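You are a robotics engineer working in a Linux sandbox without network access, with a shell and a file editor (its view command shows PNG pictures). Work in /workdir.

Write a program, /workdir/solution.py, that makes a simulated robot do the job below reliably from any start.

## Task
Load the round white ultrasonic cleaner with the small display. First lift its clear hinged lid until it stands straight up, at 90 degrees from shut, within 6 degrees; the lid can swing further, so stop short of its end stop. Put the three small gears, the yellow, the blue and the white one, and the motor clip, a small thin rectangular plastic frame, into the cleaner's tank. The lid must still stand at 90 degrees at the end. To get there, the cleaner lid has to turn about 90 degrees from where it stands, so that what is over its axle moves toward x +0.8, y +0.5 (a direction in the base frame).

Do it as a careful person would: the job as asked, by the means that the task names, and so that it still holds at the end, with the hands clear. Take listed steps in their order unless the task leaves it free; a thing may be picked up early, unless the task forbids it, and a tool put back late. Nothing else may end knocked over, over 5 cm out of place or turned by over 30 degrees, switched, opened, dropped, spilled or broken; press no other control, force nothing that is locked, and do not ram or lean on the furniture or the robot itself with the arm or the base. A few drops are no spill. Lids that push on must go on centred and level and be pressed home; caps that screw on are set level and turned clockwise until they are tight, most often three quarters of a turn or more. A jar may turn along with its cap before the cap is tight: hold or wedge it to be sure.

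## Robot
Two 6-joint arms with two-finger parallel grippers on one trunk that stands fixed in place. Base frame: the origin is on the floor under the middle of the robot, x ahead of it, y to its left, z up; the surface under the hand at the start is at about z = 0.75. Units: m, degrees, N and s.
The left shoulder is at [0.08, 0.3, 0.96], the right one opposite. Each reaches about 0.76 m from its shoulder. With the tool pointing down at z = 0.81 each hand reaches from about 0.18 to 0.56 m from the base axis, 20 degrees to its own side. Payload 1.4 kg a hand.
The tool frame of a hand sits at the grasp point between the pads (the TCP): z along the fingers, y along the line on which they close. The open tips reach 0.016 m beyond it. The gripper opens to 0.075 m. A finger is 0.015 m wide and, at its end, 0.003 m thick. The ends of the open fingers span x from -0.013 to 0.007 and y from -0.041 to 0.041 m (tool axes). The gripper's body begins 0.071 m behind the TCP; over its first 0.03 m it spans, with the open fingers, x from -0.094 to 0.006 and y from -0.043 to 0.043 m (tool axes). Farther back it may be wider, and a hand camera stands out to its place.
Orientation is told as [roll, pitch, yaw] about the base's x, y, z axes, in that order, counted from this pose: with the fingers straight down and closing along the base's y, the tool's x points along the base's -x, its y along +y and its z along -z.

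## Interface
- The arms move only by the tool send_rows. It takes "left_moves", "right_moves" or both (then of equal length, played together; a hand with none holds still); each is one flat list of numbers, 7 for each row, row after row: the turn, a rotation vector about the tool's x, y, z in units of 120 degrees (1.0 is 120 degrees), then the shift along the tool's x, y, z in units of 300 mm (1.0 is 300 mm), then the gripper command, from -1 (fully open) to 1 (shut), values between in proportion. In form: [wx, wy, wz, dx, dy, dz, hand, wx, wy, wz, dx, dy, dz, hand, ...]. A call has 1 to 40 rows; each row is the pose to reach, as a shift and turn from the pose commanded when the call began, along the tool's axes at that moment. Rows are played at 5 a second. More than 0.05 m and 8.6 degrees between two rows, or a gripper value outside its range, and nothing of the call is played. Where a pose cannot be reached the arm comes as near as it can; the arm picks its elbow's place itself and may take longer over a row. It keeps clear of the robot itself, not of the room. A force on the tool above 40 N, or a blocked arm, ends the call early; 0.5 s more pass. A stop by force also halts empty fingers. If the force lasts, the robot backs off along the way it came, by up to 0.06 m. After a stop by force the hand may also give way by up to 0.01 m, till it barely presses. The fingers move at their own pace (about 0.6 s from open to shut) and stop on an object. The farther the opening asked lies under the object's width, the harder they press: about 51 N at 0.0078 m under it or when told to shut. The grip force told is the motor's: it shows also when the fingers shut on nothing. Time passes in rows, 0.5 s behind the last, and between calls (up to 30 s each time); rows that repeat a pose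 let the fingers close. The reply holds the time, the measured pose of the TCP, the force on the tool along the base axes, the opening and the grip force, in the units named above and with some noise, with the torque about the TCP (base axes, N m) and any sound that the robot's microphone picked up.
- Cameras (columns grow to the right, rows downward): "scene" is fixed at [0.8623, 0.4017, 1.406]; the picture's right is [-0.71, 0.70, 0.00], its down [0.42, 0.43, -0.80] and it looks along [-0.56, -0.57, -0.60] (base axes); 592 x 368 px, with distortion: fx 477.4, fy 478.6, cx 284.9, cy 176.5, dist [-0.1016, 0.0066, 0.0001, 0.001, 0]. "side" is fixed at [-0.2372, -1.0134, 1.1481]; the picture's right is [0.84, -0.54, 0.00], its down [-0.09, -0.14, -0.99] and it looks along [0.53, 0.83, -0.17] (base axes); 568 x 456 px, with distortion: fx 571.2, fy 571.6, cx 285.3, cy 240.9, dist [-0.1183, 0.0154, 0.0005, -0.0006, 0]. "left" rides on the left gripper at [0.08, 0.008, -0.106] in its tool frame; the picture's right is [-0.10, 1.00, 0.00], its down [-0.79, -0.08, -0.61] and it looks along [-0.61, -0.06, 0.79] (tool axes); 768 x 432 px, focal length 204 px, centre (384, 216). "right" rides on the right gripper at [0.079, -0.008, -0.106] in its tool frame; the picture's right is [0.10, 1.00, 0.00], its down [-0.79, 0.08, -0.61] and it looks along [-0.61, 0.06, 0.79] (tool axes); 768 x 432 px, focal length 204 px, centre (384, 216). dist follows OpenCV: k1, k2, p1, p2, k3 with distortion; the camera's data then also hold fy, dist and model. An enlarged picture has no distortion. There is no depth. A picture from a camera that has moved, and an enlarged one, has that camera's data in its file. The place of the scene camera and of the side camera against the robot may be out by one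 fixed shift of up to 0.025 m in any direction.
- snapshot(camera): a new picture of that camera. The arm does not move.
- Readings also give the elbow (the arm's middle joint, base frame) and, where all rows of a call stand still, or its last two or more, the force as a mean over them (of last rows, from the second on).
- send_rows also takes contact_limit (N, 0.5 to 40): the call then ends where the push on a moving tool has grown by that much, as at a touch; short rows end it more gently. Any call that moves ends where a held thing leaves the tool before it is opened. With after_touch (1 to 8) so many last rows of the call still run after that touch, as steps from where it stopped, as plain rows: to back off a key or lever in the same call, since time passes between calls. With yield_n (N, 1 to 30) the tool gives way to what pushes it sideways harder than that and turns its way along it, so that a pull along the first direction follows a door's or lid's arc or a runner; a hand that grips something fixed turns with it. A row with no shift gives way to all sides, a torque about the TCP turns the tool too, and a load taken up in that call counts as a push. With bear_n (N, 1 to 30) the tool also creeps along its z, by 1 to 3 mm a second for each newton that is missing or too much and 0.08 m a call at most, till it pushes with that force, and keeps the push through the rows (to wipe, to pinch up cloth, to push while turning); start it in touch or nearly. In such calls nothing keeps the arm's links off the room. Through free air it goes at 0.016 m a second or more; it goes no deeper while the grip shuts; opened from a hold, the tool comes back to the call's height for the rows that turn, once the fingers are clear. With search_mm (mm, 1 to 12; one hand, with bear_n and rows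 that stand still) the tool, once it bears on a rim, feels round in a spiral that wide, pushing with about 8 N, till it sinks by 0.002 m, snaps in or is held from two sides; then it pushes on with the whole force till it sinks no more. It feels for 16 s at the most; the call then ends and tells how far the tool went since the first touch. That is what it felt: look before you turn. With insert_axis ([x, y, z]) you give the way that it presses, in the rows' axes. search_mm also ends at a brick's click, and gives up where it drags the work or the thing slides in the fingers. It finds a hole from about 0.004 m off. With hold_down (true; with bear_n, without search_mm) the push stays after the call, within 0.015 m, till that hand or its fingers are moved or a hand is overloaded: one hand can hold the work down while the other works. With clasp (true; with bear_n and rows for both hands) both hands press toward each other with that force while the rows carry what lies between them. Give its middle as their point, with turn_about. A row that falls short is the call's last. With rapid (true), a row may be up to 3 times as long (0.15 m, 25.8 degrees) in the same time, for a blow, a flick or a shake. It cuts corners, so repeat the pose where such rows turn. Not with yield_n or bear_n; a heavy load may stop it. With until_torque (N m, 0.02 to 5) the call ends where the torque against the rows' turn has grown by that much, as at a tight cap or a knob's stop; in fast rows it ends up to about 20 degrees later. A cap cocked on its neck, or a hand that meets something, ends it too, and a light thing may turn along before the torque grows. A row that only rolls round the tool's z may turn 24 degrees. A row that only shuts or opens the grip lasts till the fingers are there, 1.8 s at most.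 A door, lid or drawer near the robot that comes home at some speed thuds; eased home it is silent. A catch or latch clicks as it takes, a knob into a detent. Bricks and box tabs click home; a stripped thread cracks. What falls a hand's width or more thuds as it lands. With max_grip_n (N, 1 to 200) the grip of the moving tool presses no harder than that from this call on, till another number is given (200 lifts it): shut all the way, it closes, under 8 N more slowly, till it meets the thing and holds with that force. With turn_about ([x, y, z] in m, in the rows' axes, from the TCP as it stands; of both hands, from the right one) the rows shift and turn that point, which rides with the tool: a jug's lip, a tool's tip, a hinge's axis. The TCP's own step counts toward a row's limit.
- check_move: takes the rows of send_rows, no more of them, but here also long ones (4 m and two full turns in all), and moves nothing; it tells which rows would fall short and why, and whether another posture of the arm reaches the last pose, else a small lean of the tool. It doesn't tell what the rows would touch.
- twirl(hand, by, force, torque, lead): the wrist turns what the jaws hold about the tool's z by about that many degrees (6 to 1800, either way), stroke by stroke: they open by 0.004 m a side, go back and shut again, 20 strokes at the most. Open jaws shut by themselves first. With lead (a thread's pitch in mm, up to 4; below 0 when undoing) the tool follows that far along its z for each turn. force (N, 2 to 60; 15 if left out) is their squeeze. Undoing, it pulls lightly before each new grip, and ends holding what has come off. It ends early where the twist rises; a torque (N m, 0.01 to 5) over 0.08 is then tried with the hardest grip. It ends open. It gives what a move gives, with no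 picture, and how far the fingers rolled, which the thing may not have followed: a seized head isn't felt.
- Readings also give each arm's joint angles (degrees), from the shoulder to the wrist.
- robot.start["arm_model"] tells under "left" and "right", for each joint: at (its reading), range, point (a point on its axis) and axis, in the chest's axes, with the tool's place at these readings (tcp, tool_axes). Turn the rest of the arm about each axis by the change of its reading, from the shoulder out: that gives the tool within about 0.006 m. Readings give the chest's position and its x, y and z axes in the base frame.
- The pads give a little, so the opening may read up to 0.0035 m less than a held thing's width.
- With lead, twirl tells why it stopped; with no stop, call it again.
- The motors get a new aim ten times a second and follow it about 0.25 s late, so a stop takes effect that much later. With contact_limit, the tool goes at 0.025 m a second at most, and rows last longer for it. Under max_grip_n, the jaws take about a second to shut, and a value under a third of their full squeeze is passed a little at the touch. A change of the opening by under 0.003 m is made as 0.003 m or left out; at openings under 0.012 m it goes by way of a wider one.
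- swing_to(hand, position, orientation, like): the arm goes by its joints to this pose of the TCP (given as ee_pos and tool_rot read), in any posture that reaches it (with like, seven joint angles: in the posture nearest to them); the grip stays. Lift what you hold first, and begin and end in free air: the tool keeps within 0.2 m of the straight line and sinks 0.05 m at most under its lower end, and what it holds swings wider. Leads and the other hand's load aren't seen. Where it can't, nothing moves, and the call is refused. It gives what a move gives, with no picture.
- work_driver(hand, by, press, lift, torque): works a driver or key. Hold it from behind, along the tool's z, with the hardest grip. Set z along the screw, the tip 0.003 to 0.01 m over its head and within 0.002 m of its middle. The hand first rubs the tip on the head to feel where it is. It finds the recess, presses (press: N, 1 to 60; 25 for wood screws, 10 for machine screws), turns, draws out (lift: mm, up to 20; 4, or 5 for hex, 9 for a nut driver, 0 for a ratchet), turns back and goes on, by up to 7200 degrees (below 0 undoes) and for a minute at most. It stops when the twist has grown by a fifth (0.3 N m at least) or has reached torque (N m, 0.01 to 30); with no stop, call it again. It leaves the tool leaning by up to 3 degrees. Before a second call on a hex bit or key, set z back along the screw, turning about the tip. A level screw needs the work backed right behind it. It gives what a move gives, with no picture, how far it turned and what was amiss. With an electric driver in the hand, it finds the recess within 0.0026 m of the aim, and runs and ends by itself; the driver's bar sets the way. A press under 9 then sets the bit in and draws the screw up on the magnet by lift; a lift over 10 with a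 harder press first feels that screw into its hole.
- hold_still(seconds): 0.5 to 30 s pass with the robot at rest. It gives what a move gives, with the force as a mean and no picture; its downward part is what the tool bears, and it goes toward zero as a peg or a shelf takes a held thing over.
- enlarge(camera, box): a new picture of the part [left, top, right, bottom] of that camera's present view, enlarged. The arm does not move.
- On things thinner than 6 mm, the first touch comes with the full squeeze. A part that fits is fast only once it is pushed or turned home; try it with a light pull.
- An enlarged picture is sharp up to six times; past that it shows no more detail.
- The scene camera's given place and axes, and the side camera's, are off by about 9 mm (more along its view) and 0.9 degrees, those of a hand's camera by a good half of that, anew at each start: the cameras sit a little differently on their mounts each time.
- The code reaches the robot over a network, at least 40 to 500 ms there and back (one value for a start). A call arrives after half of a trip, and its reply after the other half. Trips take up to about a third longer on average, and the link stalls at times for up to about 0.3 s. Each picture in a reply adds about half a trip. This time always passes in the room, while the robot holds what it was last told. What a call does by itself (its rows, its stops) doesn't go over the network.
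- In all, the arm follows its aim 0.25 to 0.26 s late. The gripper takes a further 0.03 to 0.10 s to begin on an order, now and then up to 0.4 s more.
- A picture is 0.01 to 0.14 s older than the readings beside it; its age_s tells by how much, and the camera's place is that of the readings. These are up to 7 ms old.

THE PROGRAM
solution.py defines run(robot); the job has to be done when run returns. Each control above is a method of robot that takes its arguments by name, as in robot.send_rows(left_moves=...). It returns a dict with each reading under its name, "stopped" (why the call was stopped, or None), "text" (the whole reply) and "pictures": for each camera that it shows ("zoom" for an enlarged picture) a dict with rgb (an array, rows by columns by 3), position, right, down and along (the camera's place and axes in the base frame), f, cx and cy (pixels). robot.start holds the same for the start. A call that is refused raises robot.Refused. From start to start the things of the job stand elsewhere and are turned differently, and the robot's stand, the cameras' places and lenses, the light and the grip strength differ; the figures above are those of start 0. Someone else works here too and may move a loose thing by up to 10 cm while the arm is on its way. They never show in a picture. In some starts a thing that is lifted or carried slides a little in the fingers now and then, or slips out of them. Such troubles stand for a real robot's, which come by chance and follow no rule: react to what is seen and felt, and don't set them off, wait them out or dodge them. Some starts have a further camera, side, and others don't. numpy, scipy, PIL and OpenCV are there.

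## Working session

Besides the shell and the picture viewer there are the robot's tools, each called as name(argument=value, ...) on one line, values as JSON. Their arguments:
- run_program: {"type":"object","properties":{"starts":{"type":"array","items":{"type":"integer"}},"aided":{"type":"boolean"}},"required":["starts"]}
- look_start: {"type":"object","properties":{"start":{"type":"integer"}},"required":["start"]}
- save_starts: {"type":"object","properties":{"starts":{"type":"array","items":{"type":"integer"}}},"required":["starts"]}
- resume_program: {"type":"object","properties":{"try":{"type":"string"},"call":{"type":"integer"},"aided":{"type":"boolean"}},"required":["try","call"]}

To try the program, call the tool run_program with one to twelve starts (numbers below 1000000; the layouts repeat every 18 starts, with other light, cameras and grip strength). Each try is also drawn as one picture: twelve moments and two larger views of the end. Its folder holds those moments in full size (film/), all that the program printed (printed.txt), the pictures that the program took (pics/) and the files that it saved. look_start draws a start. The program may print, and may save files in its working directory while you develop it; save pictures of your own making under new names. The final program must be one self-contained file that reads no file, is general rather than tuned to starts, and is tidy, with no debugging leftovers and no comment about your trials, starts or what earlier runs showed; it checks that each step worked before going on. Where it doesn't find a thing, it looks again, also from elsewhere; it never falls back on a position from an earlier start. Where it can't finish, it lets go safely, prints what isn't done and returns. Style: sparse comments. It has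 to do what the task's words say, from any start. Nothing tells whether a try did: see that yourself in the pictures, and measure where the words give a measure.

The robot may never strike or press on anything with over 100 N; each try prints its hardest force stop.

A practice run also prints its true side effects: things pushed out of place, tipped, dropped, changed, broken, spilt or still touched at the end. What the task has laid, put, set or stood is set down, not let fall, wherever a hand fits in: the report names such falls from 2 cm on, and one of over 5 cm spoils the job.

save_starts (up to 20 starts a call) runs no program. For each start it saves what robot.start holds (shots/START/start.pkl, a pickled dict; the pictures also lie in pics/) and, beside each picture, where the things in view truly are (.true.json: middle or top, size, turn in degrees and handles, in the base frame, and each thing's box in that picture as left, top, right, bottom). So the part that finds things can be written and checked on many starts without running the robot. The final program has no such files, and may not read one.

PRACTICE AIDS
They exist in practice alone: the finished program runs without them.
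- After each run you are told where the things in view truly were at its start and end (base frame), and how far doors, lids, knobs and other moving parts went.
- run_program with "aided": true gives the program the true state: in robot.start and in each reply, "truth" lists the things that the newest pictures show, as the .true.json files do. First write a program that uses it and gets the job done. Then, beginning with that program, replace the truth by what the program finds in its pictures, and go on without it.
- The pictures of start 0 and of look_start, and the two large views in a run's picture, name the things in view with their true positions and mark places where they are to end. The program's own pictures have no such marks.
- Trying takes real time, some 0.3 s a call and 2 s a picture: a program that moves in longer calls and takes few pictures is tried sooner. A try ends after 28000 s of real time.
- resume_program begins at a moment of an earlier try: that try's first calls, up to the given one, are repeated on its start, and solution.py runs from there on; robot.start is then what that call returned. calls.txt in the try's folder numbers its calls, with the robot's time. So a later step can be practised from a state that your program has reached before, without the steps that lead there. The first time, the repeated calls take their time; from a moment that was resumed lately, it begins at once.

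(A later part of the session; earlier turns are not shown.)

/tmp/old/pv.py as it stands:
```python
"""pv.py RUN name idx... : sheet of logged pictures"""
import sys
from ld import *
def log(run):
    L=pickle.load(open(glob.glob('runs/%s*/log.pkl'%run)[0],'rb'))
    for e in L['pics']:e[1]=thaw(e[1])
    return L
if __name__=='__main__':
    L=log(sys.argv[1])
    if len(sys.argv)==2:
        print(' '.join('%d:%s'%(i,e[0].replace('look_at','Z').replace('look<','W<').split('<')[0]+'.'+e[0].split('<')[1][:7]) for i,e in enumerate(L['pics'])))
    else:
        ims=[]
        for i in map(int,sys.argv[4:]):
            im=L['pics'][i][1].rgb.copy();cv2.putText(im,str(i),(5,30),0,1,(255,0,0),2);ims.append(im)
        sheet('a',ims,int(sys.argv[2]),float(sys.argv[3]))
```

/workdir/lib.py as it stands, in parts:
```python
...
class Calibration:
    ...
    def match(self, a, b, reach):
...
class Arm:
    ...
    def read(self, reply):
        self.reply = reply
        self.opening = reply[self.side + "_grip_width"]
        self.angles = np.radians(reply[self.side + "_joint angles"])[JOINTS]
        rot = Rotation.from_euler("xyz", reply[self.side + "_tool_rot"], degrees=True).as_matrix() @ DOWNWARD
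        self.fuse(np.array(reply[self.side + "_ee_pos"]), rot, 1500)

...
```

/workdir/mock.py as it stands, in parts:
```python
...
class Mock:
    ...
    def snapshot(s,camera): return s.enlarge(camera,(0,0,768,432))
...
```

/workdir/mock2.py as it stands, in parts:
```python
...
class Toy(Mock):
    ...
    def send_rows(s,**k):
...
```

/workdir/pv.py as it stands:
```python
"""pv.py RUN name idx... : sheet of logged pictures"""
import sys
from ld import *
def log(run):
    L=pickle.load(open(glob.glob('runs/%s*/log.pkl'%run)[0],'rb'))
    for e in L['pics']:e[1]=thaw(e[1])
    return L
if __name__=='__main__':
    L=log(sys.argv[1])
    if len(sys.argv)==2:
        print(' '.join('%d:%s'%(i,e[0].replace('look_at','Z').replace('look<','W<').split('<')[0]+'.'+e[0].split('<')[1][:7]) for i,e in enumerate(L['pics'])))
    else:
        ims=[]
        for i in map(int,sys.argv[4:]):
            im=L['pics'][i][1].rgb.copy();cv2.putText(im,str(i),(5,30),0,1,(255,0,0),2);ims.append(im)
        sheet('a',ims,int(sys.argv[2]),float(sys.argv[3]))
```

```bash
cd /workdir && cat > an25.py <<'E'
import glob,re
for f in sorted(glob.glob('runs/0[12]*/trace.txt')):
    L=open(f).read().split('\n');name=None;pl=None
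    for i,l in enumerate(L):
        m=re.match(r'\s+locate#\d+ (\w+ \w+) .*z750',l)
        if m:name=m[1]
        if 'plan_grasp' in l and 'None' not in l: pl=l
        if name=='motor clip' and re.match(r'\s+jaws 0.0 ',l) and 'close_in<pick' in L[i-1]:
            after=[]
            for x in L[i+1:]:
                if 'TROUBLE' in x: after.append(x[8:60]);break
                if 'withdraw<set_down' in x: after.append('set '+x.split()[-2]);break
            print(f[5:17],pl.strip()[11:].ljust(48),L[i-1].split('miss')[1].split('F')[0],L[i-1].split()[-2],l.strip()[9:].ljust(16),after)
E
python3 an25.py
```

```text
010_start12/ right cost 0.1 gap 36 open 49 y-9 t10 l-0         [ 1.9  0.7 -5.5]  w48.3 -> 31.5 12.1 N   ['set w38.8']
010_start2/t right cost 0.4 gap 13 open 48 y108 t10 l-0        [ 2.2  0.7 -5.5]  w47.6 -> 31.6 10.7 N   ['set w38.6']
010_start5/t right cost 0.3 gap 39 open 50 y93 t10 l-0         [ 2.6  1.5 -5.4]  w50.0 -> 31.7 11.3 N   ['set w38.9']
013_start23/ right cost 0.3 gap 44 open 48 y92 t10 l0          [ 1.7  1.6 -5.1]  w48.3 -> 31.8 8.7 N    ['set w36.7']
013_start29/ right cost 0.2 gap 45 open 49 y62 t10 l0          [ 2.9  2.  -5.1]  w49.2 -> 31.7 13.9 N   ['set w36.5']
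013_start32/ left cost 3.8 gap 11 open 65 y-47 t50 l0          [-2.   0.6 -5.7]  w65.0 -> 26.2 13.1 N   ['fingers missed motor clip pick<load<fetch']
014_start36/ right cost 0.4 gap 33 open 48 y-49 t10 l0         [ 1.7  0.6 -6.6]  w48.2 -> 31.4 15.0 N   ['hand does not get to its place close_in<set_down<loa']
014_start36/ right cost 0.4 gap 33 open 48 y-49 t10 l0         [ 2.3  0.4 -6.5]  w48.2 -> 31.4 14.3 N   ['hand does not get to its place close_in<set_down<loa']
014_start36/ right cost 0.3 gap 27 open 49 y-43 t10 l0         [ 1.3  0.4 -6.4]  w48.2 -> 31.7 14.8 N   ['hand does not get to its place close_in<set_down<loa']
014_start36/ right cost 0.3 gap 19 open 50 y-37 t10 l-0        [ 2.7  0.7 -6.6]  w49.4 -> 31.7 13.1 N   ['hand does not get to its place close_in<set_down<loa']
014_start36/ right cost 0.3 gap 13 open 48 y-32 t10 l0         [ 1.8  1.5 -6.5]  w47.5 -> 31.7 14.1 N   ['hand does not get to its place close_in<set_down<loa']
014_start36/ right cost 0.3 gap 18 open 49 y-26 t5 l0          [ 1.9  0.7 -6.7]  w49.4 -> 31.9 13.1 N   ['hand does not get to its place close_in<set_down<loa']
014_start36/ right cost 0.3 gap 17 open 49 y-26 t5 l0          [ 1.6 -0.2 -6.5]  w48.7 -> 31.7 13.5 N   ['hand does not get to its place close_in<set_down<loa']
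014_start36/ right cost 0.3 gap 19 open 49 y-27 t5 l0          [ 2.7  0.2 -6.5]  w48.5 -> 31.7 15.0 N   ['hand does not get to its place close_in<set_down<loa']
014_start40/ right cost 0.2 gap 14 open 48 y20 t15 l0          [ 3.   2.2 -6.6]  w48.2 -> 31.7 14.6 N   ['set w36.7']
014_start42/ right cost 0.4 gap 36 open 49 y106 t10 l0         [ 1.7  2.2 -6.3]  w49.3 -> 31.8 15.6 N   ['set w36.7']
014_start44/ right cost 0.1 gap 32 open 48 y0 t10 l0           [ 2.8  0.4 -6.6]  w48.3 -> 31.5 15.2 N   ['set w36.5']
014_start46/ right cost 0.4 gap 33 open 50 y105 t10 l0         [ 1.9  2.1 -6.4]  w50.0 -> 31.6 13.7 N   [' row 9 (right hand): held thing left tool; commanded']
014_start46/ right cost 0.5 gap 14 open 50 y-61 t10 l0         [ 2.7  0.2 -6. ]  w50.2 -> 31.8 13.3 N   ['set w36.4']
014_start49/ right cost 0.1 gap 42 open 49 y38 t10 l-0         [ 1.1  1.7 -6.1]  w49.5 -> 31.7 12.1 N   ['set w36.7']
014_start51/ right cost 0.6 gap 9 open 48 y-0 t-10 l0          [ 0.9  0.3 -7.1]  w47.9 -> 31.9 9.7 N    [' row 14 (right hand): held thing left tool; commande']
014_start51/ right cost 0.2 gap 34 open 48 y64 t10 l0          [ 2.6  0.7 -6.7]  w47.9 -> 31.7 9.7 N    ['set w36.5']
014_start53/ right cost 0.3 gap 17 open 48 y-44 t10 l0         [ 1.5  0.  -6.6]  w47.5 -> 31.7 11.4 N   ['set w36.6']
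017_start54/ right cost 0.3 gap 31 open 49 y-43 t10 l-0        [ 1.9  0.6 -6.6]  w48.7 -> 31.4 13.3 N   ['practice drop _set_down<load<fetch']
017_start56/ right cost 0.4 gap 40 open 48 y108 t10 l0         [ 1.1  1.5 -6.5]  w47.8 -> 31.6 9.4 N    ['practice drop _set_down<load<fetch']
017_start57/ right cost 0.5 gap 9 open 52 y65 t-5 l0           [ 1.7  0.3 -6.4]  w51.8 -> 31.6 14.2 N   ['practice drop _set_down<load<fetch']
017_start61/ right cost 0.2 gap 10 open 51 y40 t10 l0          [ 2.7  1.  -6. ]  w51.0 -> 31.9 10.5 N   ['practice drop _set_down<load<fetch']
017_start68/ left cost 3.9 gap 13 open 65 y-47 t50 l0          [-2.3 -1.4 -6.6]  w65.0 -> 35.0 11.3 N   ['practice drop _set_down<load<fetch']
020_start104 left gap 13 open 65 y-47 t50 l0                   [-3.3 -0.6 -6.6]  w65.0 -> 35.3 12.3 N   ['set w40.3']
020_start104 right gap 10 open 56 y96 t10 l-0                  [ 2.  -0.8 -6.8]  w55.5 -> 32.7 13.8 N   ['practice drop _set_down<load<fetch']
020_start105 right gap 9 open 48 y-0 t-10 l0                   [ 0.2  0.2 -7.3]  w48.2 -> 31.7 8.2 N    ['practice drop _set_down<load<fetch']
020_start105 right gap 6 open 50 y45 t10 l0                    [ 1.6 -0.2 -4.8]  w50.4 -> 0.0 3.0 N     ['fingers missed motor clip pick<load<fetch']
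020_start105 right gap 6 open 51 y56 t10 l0                    [ 0.3  0.5 -4.6]  w50.0 -> 0.0 2.3 N     ['fingers missed motor clip pick<load<fetch']
020_start105 right gap 6 open 50 y45 t10 l-0                   [ 0.8  0.6 -5. ]  w50.4 -> 0.0 0.0 N     ['fingers missed motor clip pick<load<fetch']
020_start105 right gap 13 open 58 y-40 t10 l0                  [ 0.3  0.  -0.3]  w58.3 -> 13.3 14.2 N   ['fingers missed motor clip pick<load<fetch']
020_start105 right gap 12 open 59 y134 t5 l-0                  [ 1.   1.1 -0.4]  w59.0 -> 15.1 11.5 N   ['fingers missed motor clip pick<load<fetch']
020_start105 right gap 6 open 50 y45 t10 l-0                   [ 1.2  1.5 -4.9]  w51.5 -> 0.0 44.2 N    ['fingers missed motor clip pick<load<fetch']
020_start105 right gap 6 open 49 y50 t50 l0                    [ 0.8  2.6 -1.5]  w50.0 -> 0.7 0.0 N     ['fingers missed motor clip pick<load<fetch']
020_start91/ right gap 6 open 48 y27 t10 l0                    [ 2.   1.3 -6.6]  w48.4 -> 31.8 8.1 N    ['practice drop _set_down<load<fetch']
020_start91/ right gap 2 open 51 y58 t35 l-0                   [-0.7  0.9 -6.3]  w50.7 -> 0.0 0.1 N     ['fingers missed motor clip pick<load<fetch']
020_start91/ right gap 12 open 56 y-27 t35 l-0                 [ 0.9  0.3 -0.4]  w56.3 -> 15.8 7.7 N    ['fingers missed motor clip pick<load<fetch']
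020_start91/ left gap -9 open 65 y35 t35 l-0                   [-3.6  3.7 -5.6]  w56.5 -> 0.1 11.4 N    ['fingers missed motor clip pick<load<fetch']
020_start91/ right gap 2 open 64 y51 t45 l-0                   [-1.9  1.9 -6.1]  w63.5 -> 30.4 11.7 N   [' row 3 (right hand): held thing left tool; commanded']
020_start97/ right gap 11 open 48 y40 t10 l0                   [ 2.6  1.2 -6.4]  w48.2 -> 31.7 8.9 N    ['practice drop _set_down<load<fetch']
021_start109 right gap 7 open 48 y28 t25 l0                    [ 0.6  0.4 -6.9]  w47.7 -> 31.7 10.0 N   ['set w36.8']
021_start113 right gap 34 open 49 y93 t10 l0                   [ 1.2  1.1 -6.7]  w49.3 -> 31.7 13.9 N   ['set w36.7']
021_start115 right gap 11 open 48 y40 t10 l0                   [ 1.1  0.9 -5.9]  w48.3 -> 31.8 12.0 N   ['set w36.3']
021_start118 right gap 15 open 49 y105 t10 l0                  [ 1.9  1.4 -6.6]  w48.3 -> 31.6 12.2 N   ['set w36.7']
021_start119 right gap 43 open 49 y62 t10 l0                   [ 2.7  1.9 -6.6]  w49.4 -> 31.6 14.2 N   ['set w36.7']
021_start120 right gap 35 open 49 y-9 t10 l0                   [ 1.7 -0.7 -7.3]  w48.4 -> 31.9 7.9 N    ['set w37.0']
021_start122 left gap 12 open 65 y-47 t50 l0                   [-3.4  0.2 -7.2]  w65.1 -> 35.0 11.7 N   ['set w39.9']
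021_start122 right gap 27 open 58 y20 t15 l-0                  [ 1.   0.9 -7.3]  w57.4 -> 39.9 13.3 N   ['set w45.1']
021_start123 right gap 9 open 48 y-0 t-10 l-0                  [ 1.5  1.  -6.4]  w48.2 -> 31.7 16.0 N   ['set w36.5']
022_start126 right gap 24 open 49 y-49 t10 l-0                 [ 1.8  0.8 -4.6]  w48.3 -> 31.5 13.9 N   ['set w36.3']
022_start128 right gap 24 open 48 y108 t10 l0                  [ 1.9  1.2 -4.5]  w48.4 -> 32.0 9.0 N    ['set w36.7']
022_start132 right gap 29 open 49 y106 t10 l0                  [ 1.5  1.3 -5.2]  w49.3 -> 31.6 7.9 N    [' row 5 (right hand): held thing left tool; commanded']
022_start132 right gap 28 open 49 y-50 t10 l0                  [ 1.6  0.6 -4.8]  w48.6 -> 31.6 15.6 N   [' row 8 (right hand): held thing left tool; commanded']
022_start132 right gap 46 open 50 y38 t10 l-0                  [ 1.1  0.9 -4.8]  w48.6 -> 31.3 14.5 N   ['set w36.4']
022_start134 right gap 33 open 48 y0 t10 l0                    [ 2.9  0.5 -5. ]  w48.0 -> 31.6 9.0 N    ['set w36.7']
022_start135 right gap 8 open 50 y72 t10 l-0                   [ 2.5  1.  -4.7]  w50.2 -> 31.7 13.0 N   ['set w36.6']
022_start139 right gap 8 open 40 y64 t10 l-0                   [ 0.9 -0.2 -4.5]  w40.6 -> 31.6 14.1 N   ['set w36.7']
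022_start142 right gap 14 open 48 y-76 t10 l0                  [ 2.3 -0.4 -4.8]  w48.4 -> 31.7 15.6 N   ['set w36.5']
022_start143 right gap 20 open 48 y-44 t10 l-0                 [ 2.4 -0.6 -4.9]  w48.5 -> 31.8 11.6 N   ['set w36.7']
023_start145 right gap 9 open 52 y22 t45 l0                    [ 3.9  1.7 -5.4]  w52.3 -> 31.7 13.9 N   ['set w36.9']
023_start147 right gap 10 open 51 y65 t-0 l0                   [ 1.6  1.5 -4.3]  w51.4 -> 31.8 7.1 N    ['set w36.6']
023_start148 right gap 13 open 48 y20 t15 l0                   [ 1.2 -0.4 -5.6]  w48.4 -> 31.6 15.0 N   ['set w36.6']
023_start149 right gap 35 open 50 y93 t10 l0                   [ 1.1  2.  -4.8]  w50.3 -> 31.6 13.1 N   ['set w36.7']
023_start151 right gap 9 open 48 y40 t10 l0                    [ 1.7  1.7 -4.2]  w48.3 -> 31.6 14.9 N   ['set w36.7']
023_start154 right gap 32 open 49 y105 t10 l0                  [ 1.7  0.9 -4.5]  w49.2 -> 31.6 14.7 N   ['set w36.6']
023_start156 right gap 37 open 49 y-9 t10 l0                   [ 2.6 -0.1 -5.7]  w48.5 -> 31.5 15.4 N   ['set w36.5']
023_start158 left gap 6 open 65 y-47 t50 l0                    [-3.2 -0.9 -6.5]  w64.9 -> 0.0 40.1 N    ['fingers missed motor clip pick<load<fetch']
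025_start158 right gap 17 open 66 y-10 t50 l0                  [-1.1 -2.5 -6.7]  w65.3 -> 0.0 2.8 N     ['fingers missed motor clip pick<load<fetch']
025_start160 right gap 14 open 49 y-77 t10 l0                  [ 1.6 -1.5 -4.4]  w48.3 -> 31.6 16.6 N   ['set w36.7']
025_start161 right gap 18 open 48 y-44 t10 l-0                 [ 2.6  0.2 -5.1]  w48.5 -> 31.7 16.4 N   ['set w36.6']
025_start162 right gap 32 open 48 y-49 t10 l0                  [ 1.6  0.6 -5. ]  w48.3 -> 31.4 14.6 N   ['set w36.5']
025_start163 right gap 26 open 49 y102 t10 l-0                 [-0.1  1.  -6.6]  w48.4 -> 31.2 14.8 N   [' row 18 (right hand): held thing left tool; commande']
025_start163 right gap 18 open 59 y9 t20 l-0                   [ 0.6  1.  -6.9]  w59.2 -> 33.9 8.8 N    ['set w38.7']
025_start176 right gap 8 open 66 y-10 t50 l-0                  [-0.5 -4.8 -6.7]  w65.9 -> 33.6 12.9 N   ['arm did not follow send<follow<follow']
025_start176 left gap 19 open 50 y-34 t50 l-0                  [-1.7  0.4 -7. ]  w49.9 -> 31.4 11.4 N   ['set w36.5']
025_start176 right gap 8 open 61 y37 t20 l0                    [ 2.3  0.5 -6.4]  w60.8 -> 40.6 14.0 N   [' row 13 (right hand): held thing left tool; commande']
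025_start176 right gap 9 open 58 y137 t-5 l0                   [ 0.8 -0.  -6.4]  w58.2 -> 40.0 11.8 N   ['set w45.1']
025_start205 right gap 9 open 48 y40 t10 l0                    [ 1.7  1.1 -4.1]  w48.3 -> 31.7 11.2 N   ['set w36.6']
025_start206 right gap 19 open 48 y0 t10 l-0                   [ 3.5  1.3 -5.9]  w48.3 -> 31.5 15.0 N   ['set w36.4']
```

```bash
cd /workdir && grep -n "max_grip" runs/025_start158/calls.txt | cut -c1-200; sed -n '118,130p' runs/025_start158/calls.txt | cut -c1-160; echo; grep -n "max_grip" runs/023_start158/calls.txt | cut -c1-200; ls ex*.py; cat ex9.py | head -40
```

```text
118 312.9 s send_rows
119 312.9 s enlarge
120 315.2 s enlarge
121 326.7 s send_rows
122 326.7 s enlarge
123 328.5 s enlarge
124 333.2 s send_rows
125 334.2 s send_rows
126 340.0 s send_rows
127 341.0 s send_rows
128 342.7 s send_rows
129 345.1 s send_rows
130 345.2 s enlarge

ex1.py
ex2.py
ex3.py
ex4.py
ex5.py
ex6.py
ex7.py
ex8.py
ex9.py

# practice only: some parts are let go on the rim once, to try the recovery
_sd=Job.set_down;DONE=set()
def _set_down(self,name,plan):
    c=self.room.cleaner
    if c.off_centre(plan.p)<BODY and name in('blue gear',CLIP) and name not in DONE and len(plan.way)==3:
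        DONE.add(name);arm=plan.arm
        for s in np.linspace(0,1,80):
            off=plan.way[0]+s*(plan.way[1]-plan.way[0])
            if c.off_centre(plan.p+off+plan.rot@arm.load.mean(0))<0.0595: break
        arm.go(plan.p+off,plan.rot,0.015)
        arm.close_in(plan.p+off-0.006*UP,plan.rot,0.015*UP,[0.002,0.002,0.003])
        load,arm.load=arm.load,NOTHING
        arm.set_jaws(arm.opening+0.008,4);arm.go(plan.p+off+0.02*UP,plan.rot,0.015);arm.load=load;self.blocked.pop()
        raise Trouble('practice drop')
    return _sd(self,name,plan)
Job.set_down=_set_down
```

```bash
cd /workdir && sed -n '100,140p' runs/023_start158/calls.txt | tr '\n' ';' | cut -c1-1500; echo; sed -n '96,107p' runs/023_start158/trace.txt | cut -c1-150
cp solution.py sol_traced.py
cat > solution.py <<'E'
def run(robot):
    def clip(r): return [(t['centre'],t['yaw']) for t in r.get('truth') or [] if t['name']=='motor clip']
    side='right' if robot.start['right_grip_width']<0.07 else 'left'
    print(side,robot.start[side+'_grip_width'],robot.start['clock'],clip(robot.start))
    for n,rows in ((4,7),(12,4)):
        r=robot.send_rows(**{side+'_moves':[0,0,0,0,0,0,1]*rows},max_grip_n=n)
        print(n,r['clock'],r[side+'_grip_width'],r[side+'_grip_force'],clip(r))
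    r=robot.snapshot(camera=side);print(clip(r))
E
```

```text
100 264.1 s enlarge;101 266.3 s enlarge;102 269.1 s send_rows;103 270.7 s send_rows;104 272.5 s send_rows;105 273.4 s send_rows;106 276.6 s send_rows;107 278.8 s send_rows;108 290.2 s send_rows;109 290.3 s enlarge;110 295.6 s send_rows;111 297.1 s send_rows;112 298.1 s send_rows;113 299.5 s send_rows;114 301.6 s send_rows;115 309.8 s send_rows;116 309.9 s enlarge;117 312.4 s enlarge;118 316.0 s send_rows;119 316.1 s enlarge;120 318.3 s enlarge;121 325.9 s enlarge;122 331.1 s send_rows;123 332.8 s send_rows;124 332.9 s enlarge;125 334.9 s send_rows;126 335.0 s enlarge;127 335.1 s enlarge;128 337.2 s send_rows;129 337.2 s enlarge;130 340.7 s send_rows;131 340.7 s enlarge;132 344.2 s send_rows;133 344.2 s enlarge;134 347.5 s send_rows;135 347.6 s enlarge;136 350.8 s send_rows;137 350.9 s enlarge;138 354.1 s send_rows;139 354.2 s enlarge;140 385.9 s send_rows;

  plan_grasp left gap 6 open 65 y-47 t50 l0
   via 1
  locate#54 motor clip 1.27 [647.2 -20.6] off [0.5 0. ] links 7 el 31 z750
   drift [0.5 0.5 0. ] links 7
   go close_in<pick<load miss [-2.9 -0.2 -6.6] F [-8.9, 4.6, 2.7] w64.9 t393
   go close_in<pick<load miss [ 2.6 -0.5  7.6] F [8.0, -4.8, -1.9] w64.9 t394
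   go close_in<pick<load miss [-3.2 -0.9 -6.5] F [-8.8, 5.1, 2.9] w64.9 t396
   jaws 0.0 -> 0.0 40.1 N
   jaws 65.3 -> 64.9 0.1 N
   go withdraw<pick<load miss [ 2.  -0.3  6.6] F [3.2, -2.6, -0.2] w64.9 t408
TROUBLE fingers missed motor clip pick<load<fetch
   via 1
```

resume_program(try="025_start158", call=125, aided=true)

```text
start 158: the program ran to its end; ended at 339 s after 3 calls; force stops 0; side effects: motor clip is still touched; picture: runs/026_start158/film.png
truly, at the start (base frame, m): cleaner lid middle [0.512, -0.133, 0.842], turned to -0.0 degrees (shut 0.0, open 105.0); spur gear middle [0.462, -0.04, 0.753], turned 124.0 degrees; ultrasonic cleaner middle [0.53, -0.133, 0.794], turned 87.0 degrees; spur gear middle [0.594, 0.1, 0.753], turned -141.0 degrees; spur gear middle [0.523, 0.002, 0.753], turned -49.0 degrees; motor clip middle [0.662, -0.028, 0.753], turned 10.0 degrees; size one-point-seven hex bit middle [0.42, 0.345, 0.767], turned -157.0 degrees; size two hex bit middle [0.43, 0.349, 0.767], turned -157.0 degrees; size two-point-four hex bit middle [0.439, 0.353, 0.767], turned -157.0 degrees; size six star bit middle [0.408, 0.373, 0.767], turned -157.0 degrees; size two-point-eight hex bit middle [0.449, 0.357, 0.767], turned -157.0 degrees; size eight star bit middle [0.418, 0.377, 0.767], turned -157.0 degrees; size ten star bit middle [0.427, 0.381, 0.767], turned -157.0 degrees; size fifteen star bit middle [0.437, 0.385, 0.767], turned -157.0 degrees; size two flat bit middle [0.396, 0.401, 0.767], turned -157.0 degrees; size two-point-four flat bit middle [0.406, 0.405, 0.767], turned -157.0 degrees
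truly, at the end (base frame, m): cleaner lid middle [0.44, -0.129, 0.91], turned to 91.9 degrees (shut 0.0, open 105.0); spur gear middle [0.508, -0.136, 0.787], turned 107.0 degrees; ultrasonic cleaner middle [0.53, -0.133, 0.794], turned 87.0 degrees; spur gear middle [0.524, -0.119, 0.787], turned -91.0 degrees; spur gear middle [0.503, -0.116, 0.787], turned 17.0 degrees; motor clip middle [0.661, -0.026, 0.753], turned 10.0 degrees; cleaner start button middle [0.597, -0.113, 0.786], slid to -0.0 (shut 0.0, open 0.002); sponge middle [0.735, 0.06, 0.762]; size one-point-seven hex bit middle [0.42, 0.345, 0.767], turned -157.0 degrees; size two hex bit middle [0.43, 0.349, 0.767], turned -157.0 degrees; size two-point-four hex bit middle [0.439, 0.353, 0.767], turned -157.0 degrees; size six star bit middle [0.408, 0.373, 0.767], turned -157.0 degrees; size two-point-eight hex bit middle [0.449, 0.357, 0.767], turned -157.0 degrees; size eight star bit middle [0.418, 0.377, 0.767], turned -157.0 degrees; size ten star bit middle [0.427, 0.381, 0.767], turned -157.0 degrees; size fifteen star bit middle [0.437, 0.385, 0.767], turned -157.0 degrees
truly, parts that move: cleaner lid turns from 0 (shut) to 105 (open) degrees: -0 at the start, -0 to 91.9 on the way, 91.9 at the end; cleaner start button slides from 0 (shut) to 2 (open) mm: -0 at the start, -0 to -0 on the way, -0 at the end; running chassis front right wheel turns from 0 (shut) to 360 (open) degrees: 0 at the start, 0 to 0 on the way, 0 at the end; running chassis front left wheel turns from 0 (shut) to 360 (open) degrees: 0 at the start, 0 to 0 on the way, 0 at the end; car power switch slides from 0 (shut) to 8 (open) mm: 0 at the start, 0 to 0 on the way, 0 at the end; scale tare button slides from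 0 (shut) to 2 (open) mm: -0 at the start, -0 to -0 on the way, -0 at the end
right 0.0653 334.2 [([0.662, -0.028, 0.753], 10.0)]
4 337.6 0.0439 3.0 [([0.662, -0.026, 0.756], 9.0)]
12 339.0 0.0435 13.1 [([0.661, -0.026, 0.753], 10.0)]
[([0.661, -0.026, 0.753], 10.0)]
```

```bash
cd /workdir && awk '$2>390 && $2<410' runs/023_start158/calls.txt; grep -n "jaws 0.0" -B1 runs/013_start32/trace.txt | tail -2 | cut -c1-150; grep -n "jaws 0.0" -B1 runs/025_start176/trace.txt | cut -c1-150 | tail -12
cat > solution.py <<'E'
import numpy as np
from scipy.spatial.transform import Rotation as R
def run(robot):
    def clip(r): return [(t['centre'],t['yaw']) for t in r.get('truth') or [] if t['name']=='motor clip']
    side='right' if robot.start['right_grip_width']<0.07 else 'left'
    print(side,robot.start[side+'_grip_width'],robot.start['clock'],clip(robot.start))
    for n,rows in ((4,7),(12,4)):
        r=robot.send_rows(**{side+'_moves':[0,0,0,0,0,0,1]*rows},max_grip_n=n)
        print(n,r['clock'],r[side+'_grip_width'],r[side+'_grip_force'],clip(r))
    rot=R.from_euler('xyz',r[side+'_tool_rot'],degrees=True).as_matrix()@np.diag([-1,1,-1.])
    up=rot.T@[0,0,1.]
    r=robot.send_rows(**{side+'_moves':[float(v) for k in range(1,9) for v in (0,0,0,*(up*k*0.012/0.3),1)]})
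    print(r['stopped'],r[side+'_grip_width'],clip(r))
    r=robot.send_rows(**{side+'_moves':[float(v) for k in (1,2,3,4,3,2,1,0) for v in (0,0,k*8/120,0,0,0,1)]})
    print(r['stopped'],r[side+'_grip_width'],clip(r))
E
```

```text
143 392.9 s send_rows
144 394.5 s send_rows
145 396.3 s send_rows
146 397.3 s send_rows
147 403.1 s send_rows
148 404.0 s send_rows
149 405.8 s send_rows
150 408.2 s send_rows
151 408.2 s enlarge
180-   go close_in<pick<load miss [-2.   0.6 -5.7] F [-3.7, 1.8, 0.8] w65.0 t1086
181:   jaws 0.0 -> 26.2 13.1 N
--
147-   go close_in<pick<load miss [-1.7  0.4 -7. ] F [-9.7, 6.0, 1.9] w49.9 t627
148:   jaws 0.0 -> 31.4 11.4 N
--
167-   go close_in<pick<load miss [ 2.3  0.5 -6.4] F [-7.8, -5.0, 3.5] w60.8 t707
168:   jaws 0.0 -> 40.6 14.0 N
--
174-TROUBLE  row 13 (right hand): held thing left tool; commanded pose is now meas play<play<send
175:   jaws 0.0 -> 0.0 39.5 N
--
197-   go close_in<pick<load miss [ 0.8 -0.  -6.4] F [-0.9, 0.4, 4.6] w58.2 t823
198:   jaws 0.0 -> 40.0 11.8 N
```

resume_program(try="025_start158", call=125, aided=true)

```text
start 158: the program ran to its end; ended at 344 s after 4 calls; force stops 0; side effects: motor clip is still touched; picture: runs/027_start158/film.png
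truly, at the start (base frame, m): cleaner lid middle [0.512, -0.133, 0.842], turned to -0.0 degrees (shut 0.0, open 105.0); spur gear middle [0.462, -0.04, 0.753], turned 124.0 degrees; ultrasonic cleaner middle [0.53, -0.133, 0.794], turned 87.0 degrees; spur gear middle [0.594, 0.1, 0.753], turned -141.0 degrees; spur gear middle [0.523, 0.002, 0.753], turned -49.0 degrees; motor clip middle [0.662, -0.028, 0.753], turned 10.0 degrees; size one-point-seven hex bit middle [0.42, 0.345, 0.767], turned -157.0 degrees; size two hex bit middle [0.43, 0.349, 0.767], turned -157.0 degrees; size two-point-four hex bit middle [0.439, 0.353, 0.767], turned -157.0 degrees; size six star bit middle [0.408, 0.373, 0.767], turned -157.0 degrees; size two-point-eight hex bit middle [0.449, 0.357, 0.767], turned -157.0 degrees; size eight star bit middle [0.418, 0.377, 0.767], turned -157.0 degrees; size ten star bit middle [0.427, 0.381, 0.767], turned -157.0 degrees; size fifteen star bit middle [0.437, 0.385, 0.767], turned -157.0 degrees; size two flat bit middle [0.396, 0.401, 0.767], turned -157.0 degrees; size two-point-four flat bit middle [0.406, 0.405, 0.767], turned -157.0 degrees
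truly, at the end (base frame, m): cleaner lid middle [0.44, -0.129, 0.91], turned to 91.9 degrees (shut 0.0, open 105.0); spur gear middle [0.508, -0.136, 0.787], turned 107.0 degrees; ultrasonic cleaner middle [0.53, -0.133, 0.794], turned 87.0 degrees; spur gear middle [0.503, -0.116, 0.787], turned 17.0 degrees; motor clip middle [0.663, -0.029, 0.85], turned 9.0 degrees; size one-point-seven hex bit middle [0.42, 0.345, 0.767], turned -157.0 degrees; cleaner start button middle [0.597, -0.113, 0.786], slid to -0.0 (shut 0.0, open 0.002); size two hex bit middle [0.43, 0.349, 0.767], turned -157.0 degrees; size two-point-four hex bit middle [0.439, 0.353, 0.767], turned -157.0 degrees; size six star bit middle [0.408, 0.373, 0.767], turned -157.0 degrees; size two-point-eight hex bit middle [0.449, 0.357, 0.767], turned -157.0 degrees; size eight star bit middle [0.418, 0.377, 0.767], turned -157.0 degrees; size ten star bit middle [0.427, 0.381, 0.767], turned -157.0 degrees; size fifteen star bit middle [0.437, 0.385, 0.767], turned -157.0 degrees; sponge middle [0.735, 0.06, 0.762]; size two flat bit middle [0.396, 0.401, 0.767], turned -157.0 degrees
truly, parts that move: cleaner lid turns from 0 (shut) to 105 (open) degrees: -0 at the start, -0 to 91.9 on the way, 91.9 at the end; cleaner start button slides from 0 (shut) to 2 (open) mm: -0 at the start, -0 to -0 on the way, -0 at the end
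right 0.0653 334.2 [([0.662, -0.028, 0.753], 10.0)]
4 337.6 0.0439 3.0 [([0.662, -0.026, 0.756], 9.0)]
12 339.0 0.0435 13.1 [([0.661, -0.026, 0.753], 10.0)]
None 0.0435 [([0.658, -0.028, 0.841], 10.0)]
None 0.0435 [([0.663, -0.029, 0.85], 9.0)]
```

resume_program(try="023_start158", call=146, aided=true)

```text
start 158: the program ran to its end; ended at 406 s after 4 calls; force stops 0; side effects: none; picture: runs/028_start158/film.png
truly, at the start (base frame, m): cleaner lid middle [0.512, -0.133, 0.842], turned to -0.0 degrees (shut 0.0, open 105.0); spur gear middle [0.462, -0.04, 0.753], turned 124.0 degrees; ultrasonic cleaner middle [0.53, -0.133, 0.794], turned 87.0 degrees; spur gear middle [0.594, 0.1, 0.753], turned -141.0 degrees; spur gear middle [0.523, 0.002, 0.753], turned -49.0 degrees; motor clip middle [0.662, -0.028, 0.753], turned 10.0 degrees; size one-point-seven hex bit middle [0.42, 0.345, 0.767], turned -157.0 degrees; size two hex bit middle [0.43, 0.349, 0.767], turned -157.0 degrees; size two-point-four hex bit middle [0.439, 0.353, 0.767], turned -157.0 degrees; size six star bit middle [0.408, 0.373, 0.767], turned -157.0 degrees; size two-point-eight hex bit middle [0.449, 0.357, 0.767], turned -157.0 degrees; size eight star bit middle [0.418, 0.377, 0.767], turned -157.0 degrees; size ten star bit middle [0.427, 0.381, 0.767], turned -157.0 degrees; size fifteen star bit middle [0.437, 0.385, 0.767], turned -157.0 degrees; size two flat bit middle [0.396, 0.401, 0.767], turned -157.0 degrees; size two-point-four flat bit middle [0.406, 0.405, 0.767], turned -157.0 degrees
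truly, at the end (base frame, m): cleaner lid middle [0.441, -0.129, 0.91], turned to 90.9 degrees (shut 0.0, open 105.0); spur gear middle [0.512, -0.141, 0.787], turned 110.0 degrees; ultrasonic cleaner middle [0.53, -0.133, 0.794], turned 87.0 degrees; spur gear middle [0.518, -0.112, 0.787], turned -94.0 degrees; spur gear middle [0.497, -0.123, 0.787], turned 12.0 degrees; motor clip middle [0.68, -0.124, 0.753], turned -28.0 degrees; sponge middle [0.735, 0.06, 0.762]; cleaner start button middle [0.597, -0.113, 0.786], slid to -0.0 (shut 0.0, open 0.002); running chassis front left wheel middle [0.667, 0.146, 0.79], turned to 0.0 degrees (shut 0.0, open 360.0); running chassis front right wheel middle [0.611, 0.166, 0.79], turned to 0.0 degrees (shut 0.0, open 360.0); car power switch middle [0.667, 0.178, 0.8], slid to 0.0 (shut 0.0, open 0.008); running chassis middle [0.655, 0.199, 0.791], turned 160.0 degrees; pit stand middle [0.655, 0.2, 0.765], turned 160.0 degrees; running chassis drive gear middle [0.662, 0.222, 0.791], turned to 0.0 degrees (shut 0.0, open 360.0); running chassis pinion gear middle [0.676, 0.225, 0.79], turned to 0.0 degrees (shut 0.0, open 360.0); running chassis rear left wheel middle [0.699, 0.234, 0.79], turned to 0.0 degrees (shut 0.0, open 360.0)
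truly, parts that move: cleaner lid turns from 0 (shut) to 105 (open) degrees: -0 at the start, -0 to 90.9 on the way, 90.9 at the end; cleaner start button slides from 0 (shut) to 2 (open) mm: -0 at the start, -0 to -0 on the way, -0 at the end; running chassis front right wheel turns from 0 (shut) to 360 (open) degrees: 0 at the start, 0 to 0 on the way, 0 at the end; running chassis front left wheel turns from 0 (shut) to 360 (open) degrees: 0 at the start, 0 to 0 on the way, 0 at the end; car power switch slides from 0 (shut) to 8 (open) mm: 0 at the start, 0 to 0 on the way, 0 at the end; scale tare button slides from 0 (shut) to 2 (open) mm: -0 at the start, -0 to -0 on the way, -0 at the end; bit case lid turns from 0 (shut) to 178 (open) degrees: 178 at the start, 178 to 178 on the way, 178 at the end; running chassis rear right wheel turns from 0 (shut) to 360 (open) degrees: 0 at the start, 0 to 0 on the way, 0 at the end
right 0.0204 397.3 [([0.68, -0.124, 0.753], -28.0)]
4 400.2 0.0 20.6 [([0.68, -0.124, 0.753], -28.0)]
12 401.6 0.0 20.9 [([0.68, -0.124, 0.753], -28.0)]
None 0.0 [([0.68, -0.124, 0.753], -28.0)]
None 0.0 [([0.68, -0.124, 0.753], -28.0)]
```

```bash
cd /workdir && cat > solution.py <<'E'
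def run(robot):
    def clip(r): return [(t['centre'],t['yaw']) for t in r.get('truth') or [] if t['name']=='motor clip']
    print(robot.start['clock'],clip(robot.start),robot.start['left_ee_pos'],robot.start['left_tool_rot'])
E
sed -n '141,144p' runs/023_start158/calls.txt; sed -n '41,53p' runs/023_start158/trace.txt | cut -c1-130
```

```text
141 386.1 s enlarge
142 388.2 s enlarge
143 392.9 s send_rows
144 394.5 s send_rows
  plan_grasp right gap 4 open 24 y50 t50 l0
   via 1
  locate#26 blue gear 0.76 [576.7 105.6] off [0.2 0. ] links 7 el 33 z750
   drift [ 0.4 -0.7  0.1] links 7
   go close_in<pick<load miss [-1.9 -0.2 -6.8] F [-6.2, -4.9, 3.2] w24.5 t174
   jaws 0.0 -> 0.0 40.1 N
   jaws 23.8 -> 24.1 0.0 N
   go withdraw<pick<load miss [ 1.1 -0.5  4.4] F [5.0, 2.8, -0.7] w24.1 t182
TROUBLE fingers missed blue gear pick<load<fetch
  locate#29 blue gear 0.74 [573.9 100.4] off [-2.2 -2.5] links 7 el 66 z750
  plan_grasp right gap 11 open 32 y38 t45 l0
  locate#31 blue gear 0.81 [574.1 100.4] off [0.2 0. ] links 7 el 35 z750
   drift [ 0.2 -0.7 -0.8] links 7
```

resume_program(try="023_start158", call=143, aided=true)

```text
start 158: the program ran to its end; ended at 393 s after 0 calls; force stops 0; side effects: none; picture: runs/029_start158/film.png
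truly, at the start (base frame, m): cleaner lid middle [0.512, -0.133, 0.842], turned to -0.0 degrees (shut 0.0, open 105.0); spur gear middle [0.462, -0.04, 0.753], turned 124.0 degrees; ultrasonic cleaner middle [0.53, -0.133, 0.794], turned 87.0 degrees; spur gear middle [0.594, 0.1, 0.753], turned -141.0 degrees; spur gear middle [0.523, 0.002, 0.753], turned -49.0 degrees; motor clip middle [0.662, -0.028, 0.753], turned 10.0 degrees; size one-point-seven hex bit middle [0.42, 0.345, 0.767], turned -157.0 degrees; size two hex bit middle [0.43, 0.349, 0.767], turned -157.0 degrees; size two-point-four hex bit middle [0.439, 0.353, 0.767], turned -157.0 degrees; size six star bit middle [0.408, 0.373, 0.767], turned -157.0 degrees; size two-point-eight hex bit middle [0.449, 0.357, 0.767], turned -157.0 degrees; size eight star bit middle [0.418, 0.377, 0.767], turned -157.0 degrees; size ten star bit middle [0.427, 0.381, 0.767], turned -157.0 degrees; size fifteen star bit middle [0.437, 0.385, 0.767], turned -157.0 degrees; size two flat bit middle [0.396, 0.401, 0.767], turned -157.0 degrees; size two-point-four flat bit middle [0.406, 0.405, 0.767], turned -157.0 degrees
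truly, at the end (base frame, m): cleaner lid middle [0.441, -0.129, 0.91], turned to 90.9 degrees (shut 0.0, open 105.0); spur gear middle [0.512, -0.141, 0.787], turned 110.0 degrees; ultrasonic cleaner middle [0.53, -0.133, 0.794], turned 87.0 degrees; spur gear middle [0.518, -0.112, 0.787], turned -94.0 degrees; spur gear middle [0.497, -0.123, 0.787], turned 12.0 degrees; motor clip middle [0.68, -0.124, 0.753], turned -28.0 degrees; sponge middle [0.735, 0.06, 0.762]; cleaner start button middle [0.597, -0.113, 0.786], slid to -0.0 (shut 0.0, open 0.002); running chassis front left wheel middle [0.667, 0.146, 0.79], turned to 0.0 degrees (shut 0.0, open 360.0); running chassis front right wheel middle [0.611, 0.166, 0.79], turned to 0.0 degrees (shut 0.0, open 360.0); car power switch middle [0.667, 0.178, 0.8], slid to 0.0 (shut 0.0, open 0.008); ultrasonic cleaner cord middle [0.375, -0.115, 0.783]; running chassis middle [0.655, 0.199, 0.791], turned 160.0 degrees; pit stand middle [0.655, 0.2, 0.765], turned 160.0 degrees; running chassis drive gear middle [0.662, 0.222, 0.791], turned to 0.0 degrees (shut 0.0, open 360.0); ultrasonic cleaner plug middle [0.275, -0.1, 0.793], turned 90.0 degrees
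truly, parts that move: cleaner lid turns from 0 (shut) to 105 (open) degrees: -0 at the start, -0 to 90.9 on the way, 90.9 at the end; cleaner start button slides from 0 (shut) to 2 (open) mm: -0 at the start, -0 to -0 on the way, -0 at the end; running chassis front right wheel turns from 0 (shut) to 360 (open) degrees: 0 at the start, 0 to 0 on the way, 0 at the end; running chassis front left wheel turns from 0 (shut) to 360 (open) degrees: 0 at the start, 0 to 0 on the way, 0 at the end; car power switch slides from 0 (shut) to 8 (open) mm: 0 at the start, 0 to 0 on the way, 0 at the end; scale tare button slides from 0 (shut) to 2 (open) mm: -0 at the start, -0 to -0 on the way, -0 at the end; bit case lid turns from 0 (shut) to 178 (open) degrees: 178 at the start, 178 to 178 on the way, 178 at the end; running chassis rear right wheel turns from 0 (shut) to 360 (open) degrees: 0 at the start, 0 to 0 on the way, 0 at the end
392.9 [([0.68, -0.124, 0.753], -28.0)] [0.6583, -0.0349, 0.7794] [3.5, -54.1, -49.3]
```

```bash
cd /workdir && cp sol_traced.py solution.py; sed -n '104,142p' runs/025_start176/trace.txt | cut -c1-330; cat an13.py
```

```text
  tank#48 let go [  2.6 -16.4   9.1] new [  3.4 -17.4]
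  locate#50 motor clip 1.91 [646.4 -20. ] off [0.  0.5] links 7 el 70 z750
  plan_grasp right gap 8 open 66 y-10 t50 l-0
   via 1
  locate#52 motor clip 1.73 [647.4 -20. ] off [1. 0.] links 7 el 32 z750
   drift [0.2 0.5 0.1] links 7
   go close_in<pick<load miss [-2.8 -6.6 -6.8] F [-9.3, -4.7, 2.0] w65.9 t433
   go close_in<pick<load miss [1.3 2.3 7.6] F [7.2, 4.1, -0.7] w65.9 t435
   go close_in<pick<load miss [-0.5 -4.8 -6.7] F [-9.0, -5.3, 2.9] w65.9 t437
   jaws 0.0 -> 33.6 12.9 N
   go withdraw<pick<load miss [-0.5  1.8  5. ] F [6.5, 4.0, -0.4] w33.6 t446
  plan_placing right gap 7 open 39 y93 t35 l9
  way [12.1 78.8 65.  16.   1.3 65.  13.5  1.1 47.   0.   0.  15. ]
   via 2
   drift [-1.1 -0.3 -0.9] links 7
  LAG 12 [-0.6  2.2  1.6  0.2  3.2  0.2] q [ 16.5  49.8  64.8  57.4  51.6 -73.2] clock: 464.0 | left_ee_pos: [0.3997, 0.3002, 0.8845] | left_tool_rot: [0.4, -0.5, -0.6] | left_ft_force: [-0.6, -0.2, -0.3] | left_wrist_torque: [0.0, -0.01, 0.03] | left_grip_width: 0.0749 | left_grip_force: 0.1 | left_joint angles: [0.2, 26.8, 0.0
  LAG 8 [-0.6  2.2  1.7  0.2  3.2  0.2] q [ 16.5  49.8  64.8  57.4  51.6 -73.2] clock: 466.5 | left_ee_pos: [0.3997, 0.3002, 0.8845] | left_tool_rot: [0.4, -0.5, -0.6] | left_ft_force: [-0.6, -0.1, 0.8] | left_mean force: [-0.11, 0.05, 0.17] | left_wrist_torque: [-0.01, 0.03, -0.01] | left_grip_width: 0.0749 | left_grip_force: 0
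TROUBLE arm did not follow send<follow<follow
   jaws 0.0 -> 33.6 12.9 N
   go withdraw<recover<attempt miss [-0.7 -1.7  0. ] F [-7.8, -0.6, -1.9] w33.6 t472
   via 2
  STOP stopped in row 6 (right hand): the held thing left the tool; the commanded pose is now the [6.8, 6.4, -0.5]
TROUBLE  row 6 (right hand): held thing left tool; commanded pose is now measu play<play<send
   jaws 0.0 -> 0.0 23.4 N
   jaws 38.6 -> 39.0 0.1 N
   go withdraw<recover<attempt miss [-1.1  1.5  4.9] F [5.9, 4.0, -1.2] w39.0 t493
   via 1
   shift measure_lid< None
   via 1
   shift measure_lid< [-0.8  2.3  0.8]
   lidview#55 91.5 score 1.3 rival 0.4 [-3.2 -5.5 32.4]
LID 91.5 true None
  locate#58 motor clip 1.33 [666.8 -20.4] off [0. 2.] links 7 el 59 z750
  plan_grasp right gap -21 open 57 y55 t55 l0
  plan_grasp left gap 16 open 50 y-34 t50 l-0
   via 1
survey left [7, 6, 10, 21, 21, 22, 16, 14, 7, 24, 13, 27, 20, 13, 22, 12, 13, 13, 11, 15, 18, 12, 18, 10, 12, 23, 9, 10, 12, 19, 10, 9, 7, 8, 7, 12, 12, 7, 7, 10, 8, 8, 7, 10, 8, 8, 7, 7] tips 2
  plan_grasp left gap 19 open 50 y-34 t50 l-0
   via 1
import sys
from pv import *
L=log(sys.argv[1]);a,b=map(int,sys.argv[2:4])
for m in L['moves']:
    side,cal,q0,a0,aims,q,clock,op,F,line=m
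    if a<=line<=b: print(line,cal[:30],'t%.1f'%clock,len(aims),'q',np.degrees(q).round(1),'aim-q',np.degrees(aims[-1]-q).round(1),F)
```

View /workdir/runs/025_start176/film.png

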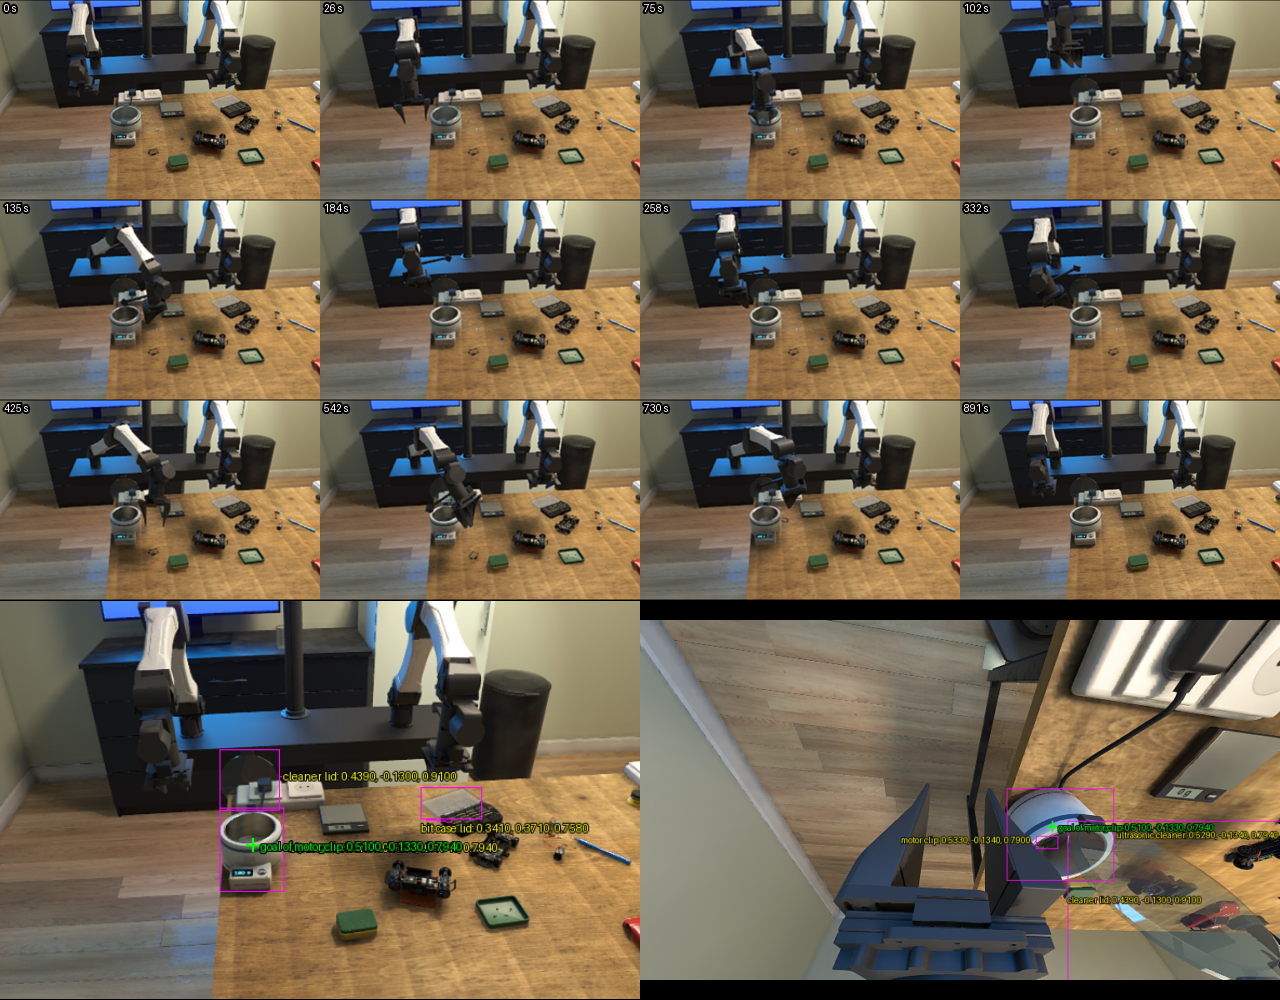

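```bash
cd /workdir && python3 an13.py 025_start176 108 122; cat pv.py | head -30; python3 - <<'E'
from pv import *
L=log('025_start176')
for i,e in enumerate(L['pics']):
    if 100<e[3]<135: print(i,e[0],e[3])
E
python3 pv.py 025_start176 3 0.75 51 52 53 54 57 58
```

```text
109 send<follow<follow t433.1 17 q [ 32.   75.9  41.8  15.6 122.1  32.1] aim-q [-0.3  0.7  0.5  0.1 -0.2 -0.3] [-9.3, -4.7, 2.0]
110 send<follow<follow t435.1 5 q [ 32.3  70.7  49.1  15.9 122.5  32.2] aim-q [-0.  -1.6  1.  -0.7  0.4  0.3] [7.2, 4.1, -0.7]
111 send<follow<follow t437.2 6 q [ 31.9  74.1  45.3  14.3 122.   31.8] aim-q [-0.3  1.3 -0.6  0.1 -0.2 -0.1] [-9.0, -5.3, 2.9]
112 send<set_jaws<pick t438.6 2 q [ 32.   74.2  45.1  14.1 122.   31.8] aim-q [-0.1 -0.   0.2  0.2 -0.  -0. ] [3.0, 1.9, 0.0]
112 send<set_jaws<pick t443.1 7 q [ 31.9  74.   45.2  14.6 122.2  31.8] aim-q [-0.   0.2  0.1 -0.3 -0.2 -0. ] [-4.2, -3.1, 0.5]
113 send<follow<follow t445.7 8 q [ 34.7  57.6  56.5  22.4 124.1  34.6] aim-q [ 0.2 -1.3  0.8  0.   0.4  0.2] [6.5, 4.0, -0.4]
117 send<follow<follow t458.4 27 q [ 24.1  62.1  38.5  71.   55.5 -62.5] aim-q [-0.3  0.1 -0.4  0.4 -0.5 -0.7] [-6.9, -1.7, -0.6]
118 send<follow<follow t464.0 12 q [ 16.5  49.8  64.8  57.4  51.6 -73.2] aim-q [-0.6  2.2  1.6  0.2  3.2  0.2] [5.0, 2.0, 7.6]
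119 send<follow<follow t466.5 8 q [ 16.5  49.8  64.8  57.4  51.6 -73.2] aim-q [-0.6  2.2  1.7  0.2  3.2  0.2] [3.7, 2.0, 7.4]
121 send<set_jaws<recover t467.9 2 q [ 16.6  49.6  64.8  57.4  51.2 -73.2] aim-q [-0.1  0.2 -0.  -0.   0.4 -0. ] [-5.8, -0.9, -1.2]
121 send<set_jaws<recover t469.8 5 q [ 16.6  49.6  64.8  57.4  51.2 -73.2] aim-q [-0.1  0.2  0.   0.   0.4 -0. ] [-6.2, -1.1, 0.0]
122 send<follow<follow t472.0 6 q [ 15.7  49.9  54.8  71.5  54.8 -73.3] aim-q [-0.2  0.5 -0.3  0.4  0.6  0.1] [-7.8, -0.6, -1.9]
"""pv.py RUN name idx... : sheet of logged pictures"""
import sys
from ld import *
def log(run):
    L=pickle.load(open(glob.glob('runs/%s*/log.pkl'%run)[0],'rb'))
    for e in L['pics']:e[1]=thaw(e[1])
    return L
if __name__=='__main__':
    L=log(sys.argv[1])
    if len(sys.argv)==2:
        print(' '.join('%d:%s'%(i,e[0].replace('look_at','Z').replace('look<','W<').split('<')[0]+'.'+e[0].split('<')[1][:7]) for i,e in enumerate(L['pics'])))
    else:
        ims=[]
        for i in map(int,sys.argv[4:]):
            im=L['pics'][i][1].rgb.copy();cv2.putText(im,str(i),(5,30),0,1,(255,0,0),2);ims.append(im)
        sheet('a',ims,int(sys.argv[2]),float(sys.argv[3]))
47 look<view<find_in_tank 102
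48 look_at<find_in_tank<is_in_tank 102
49 look<view<find 104
50 look_at<confirm<find 104
51 look<pick<load 107
52 look_at<confirm<pick 107
53 look<cleaner_shift<load 117
54 look<view<measure_lid 130
55 look<view<measure_lid 132
```

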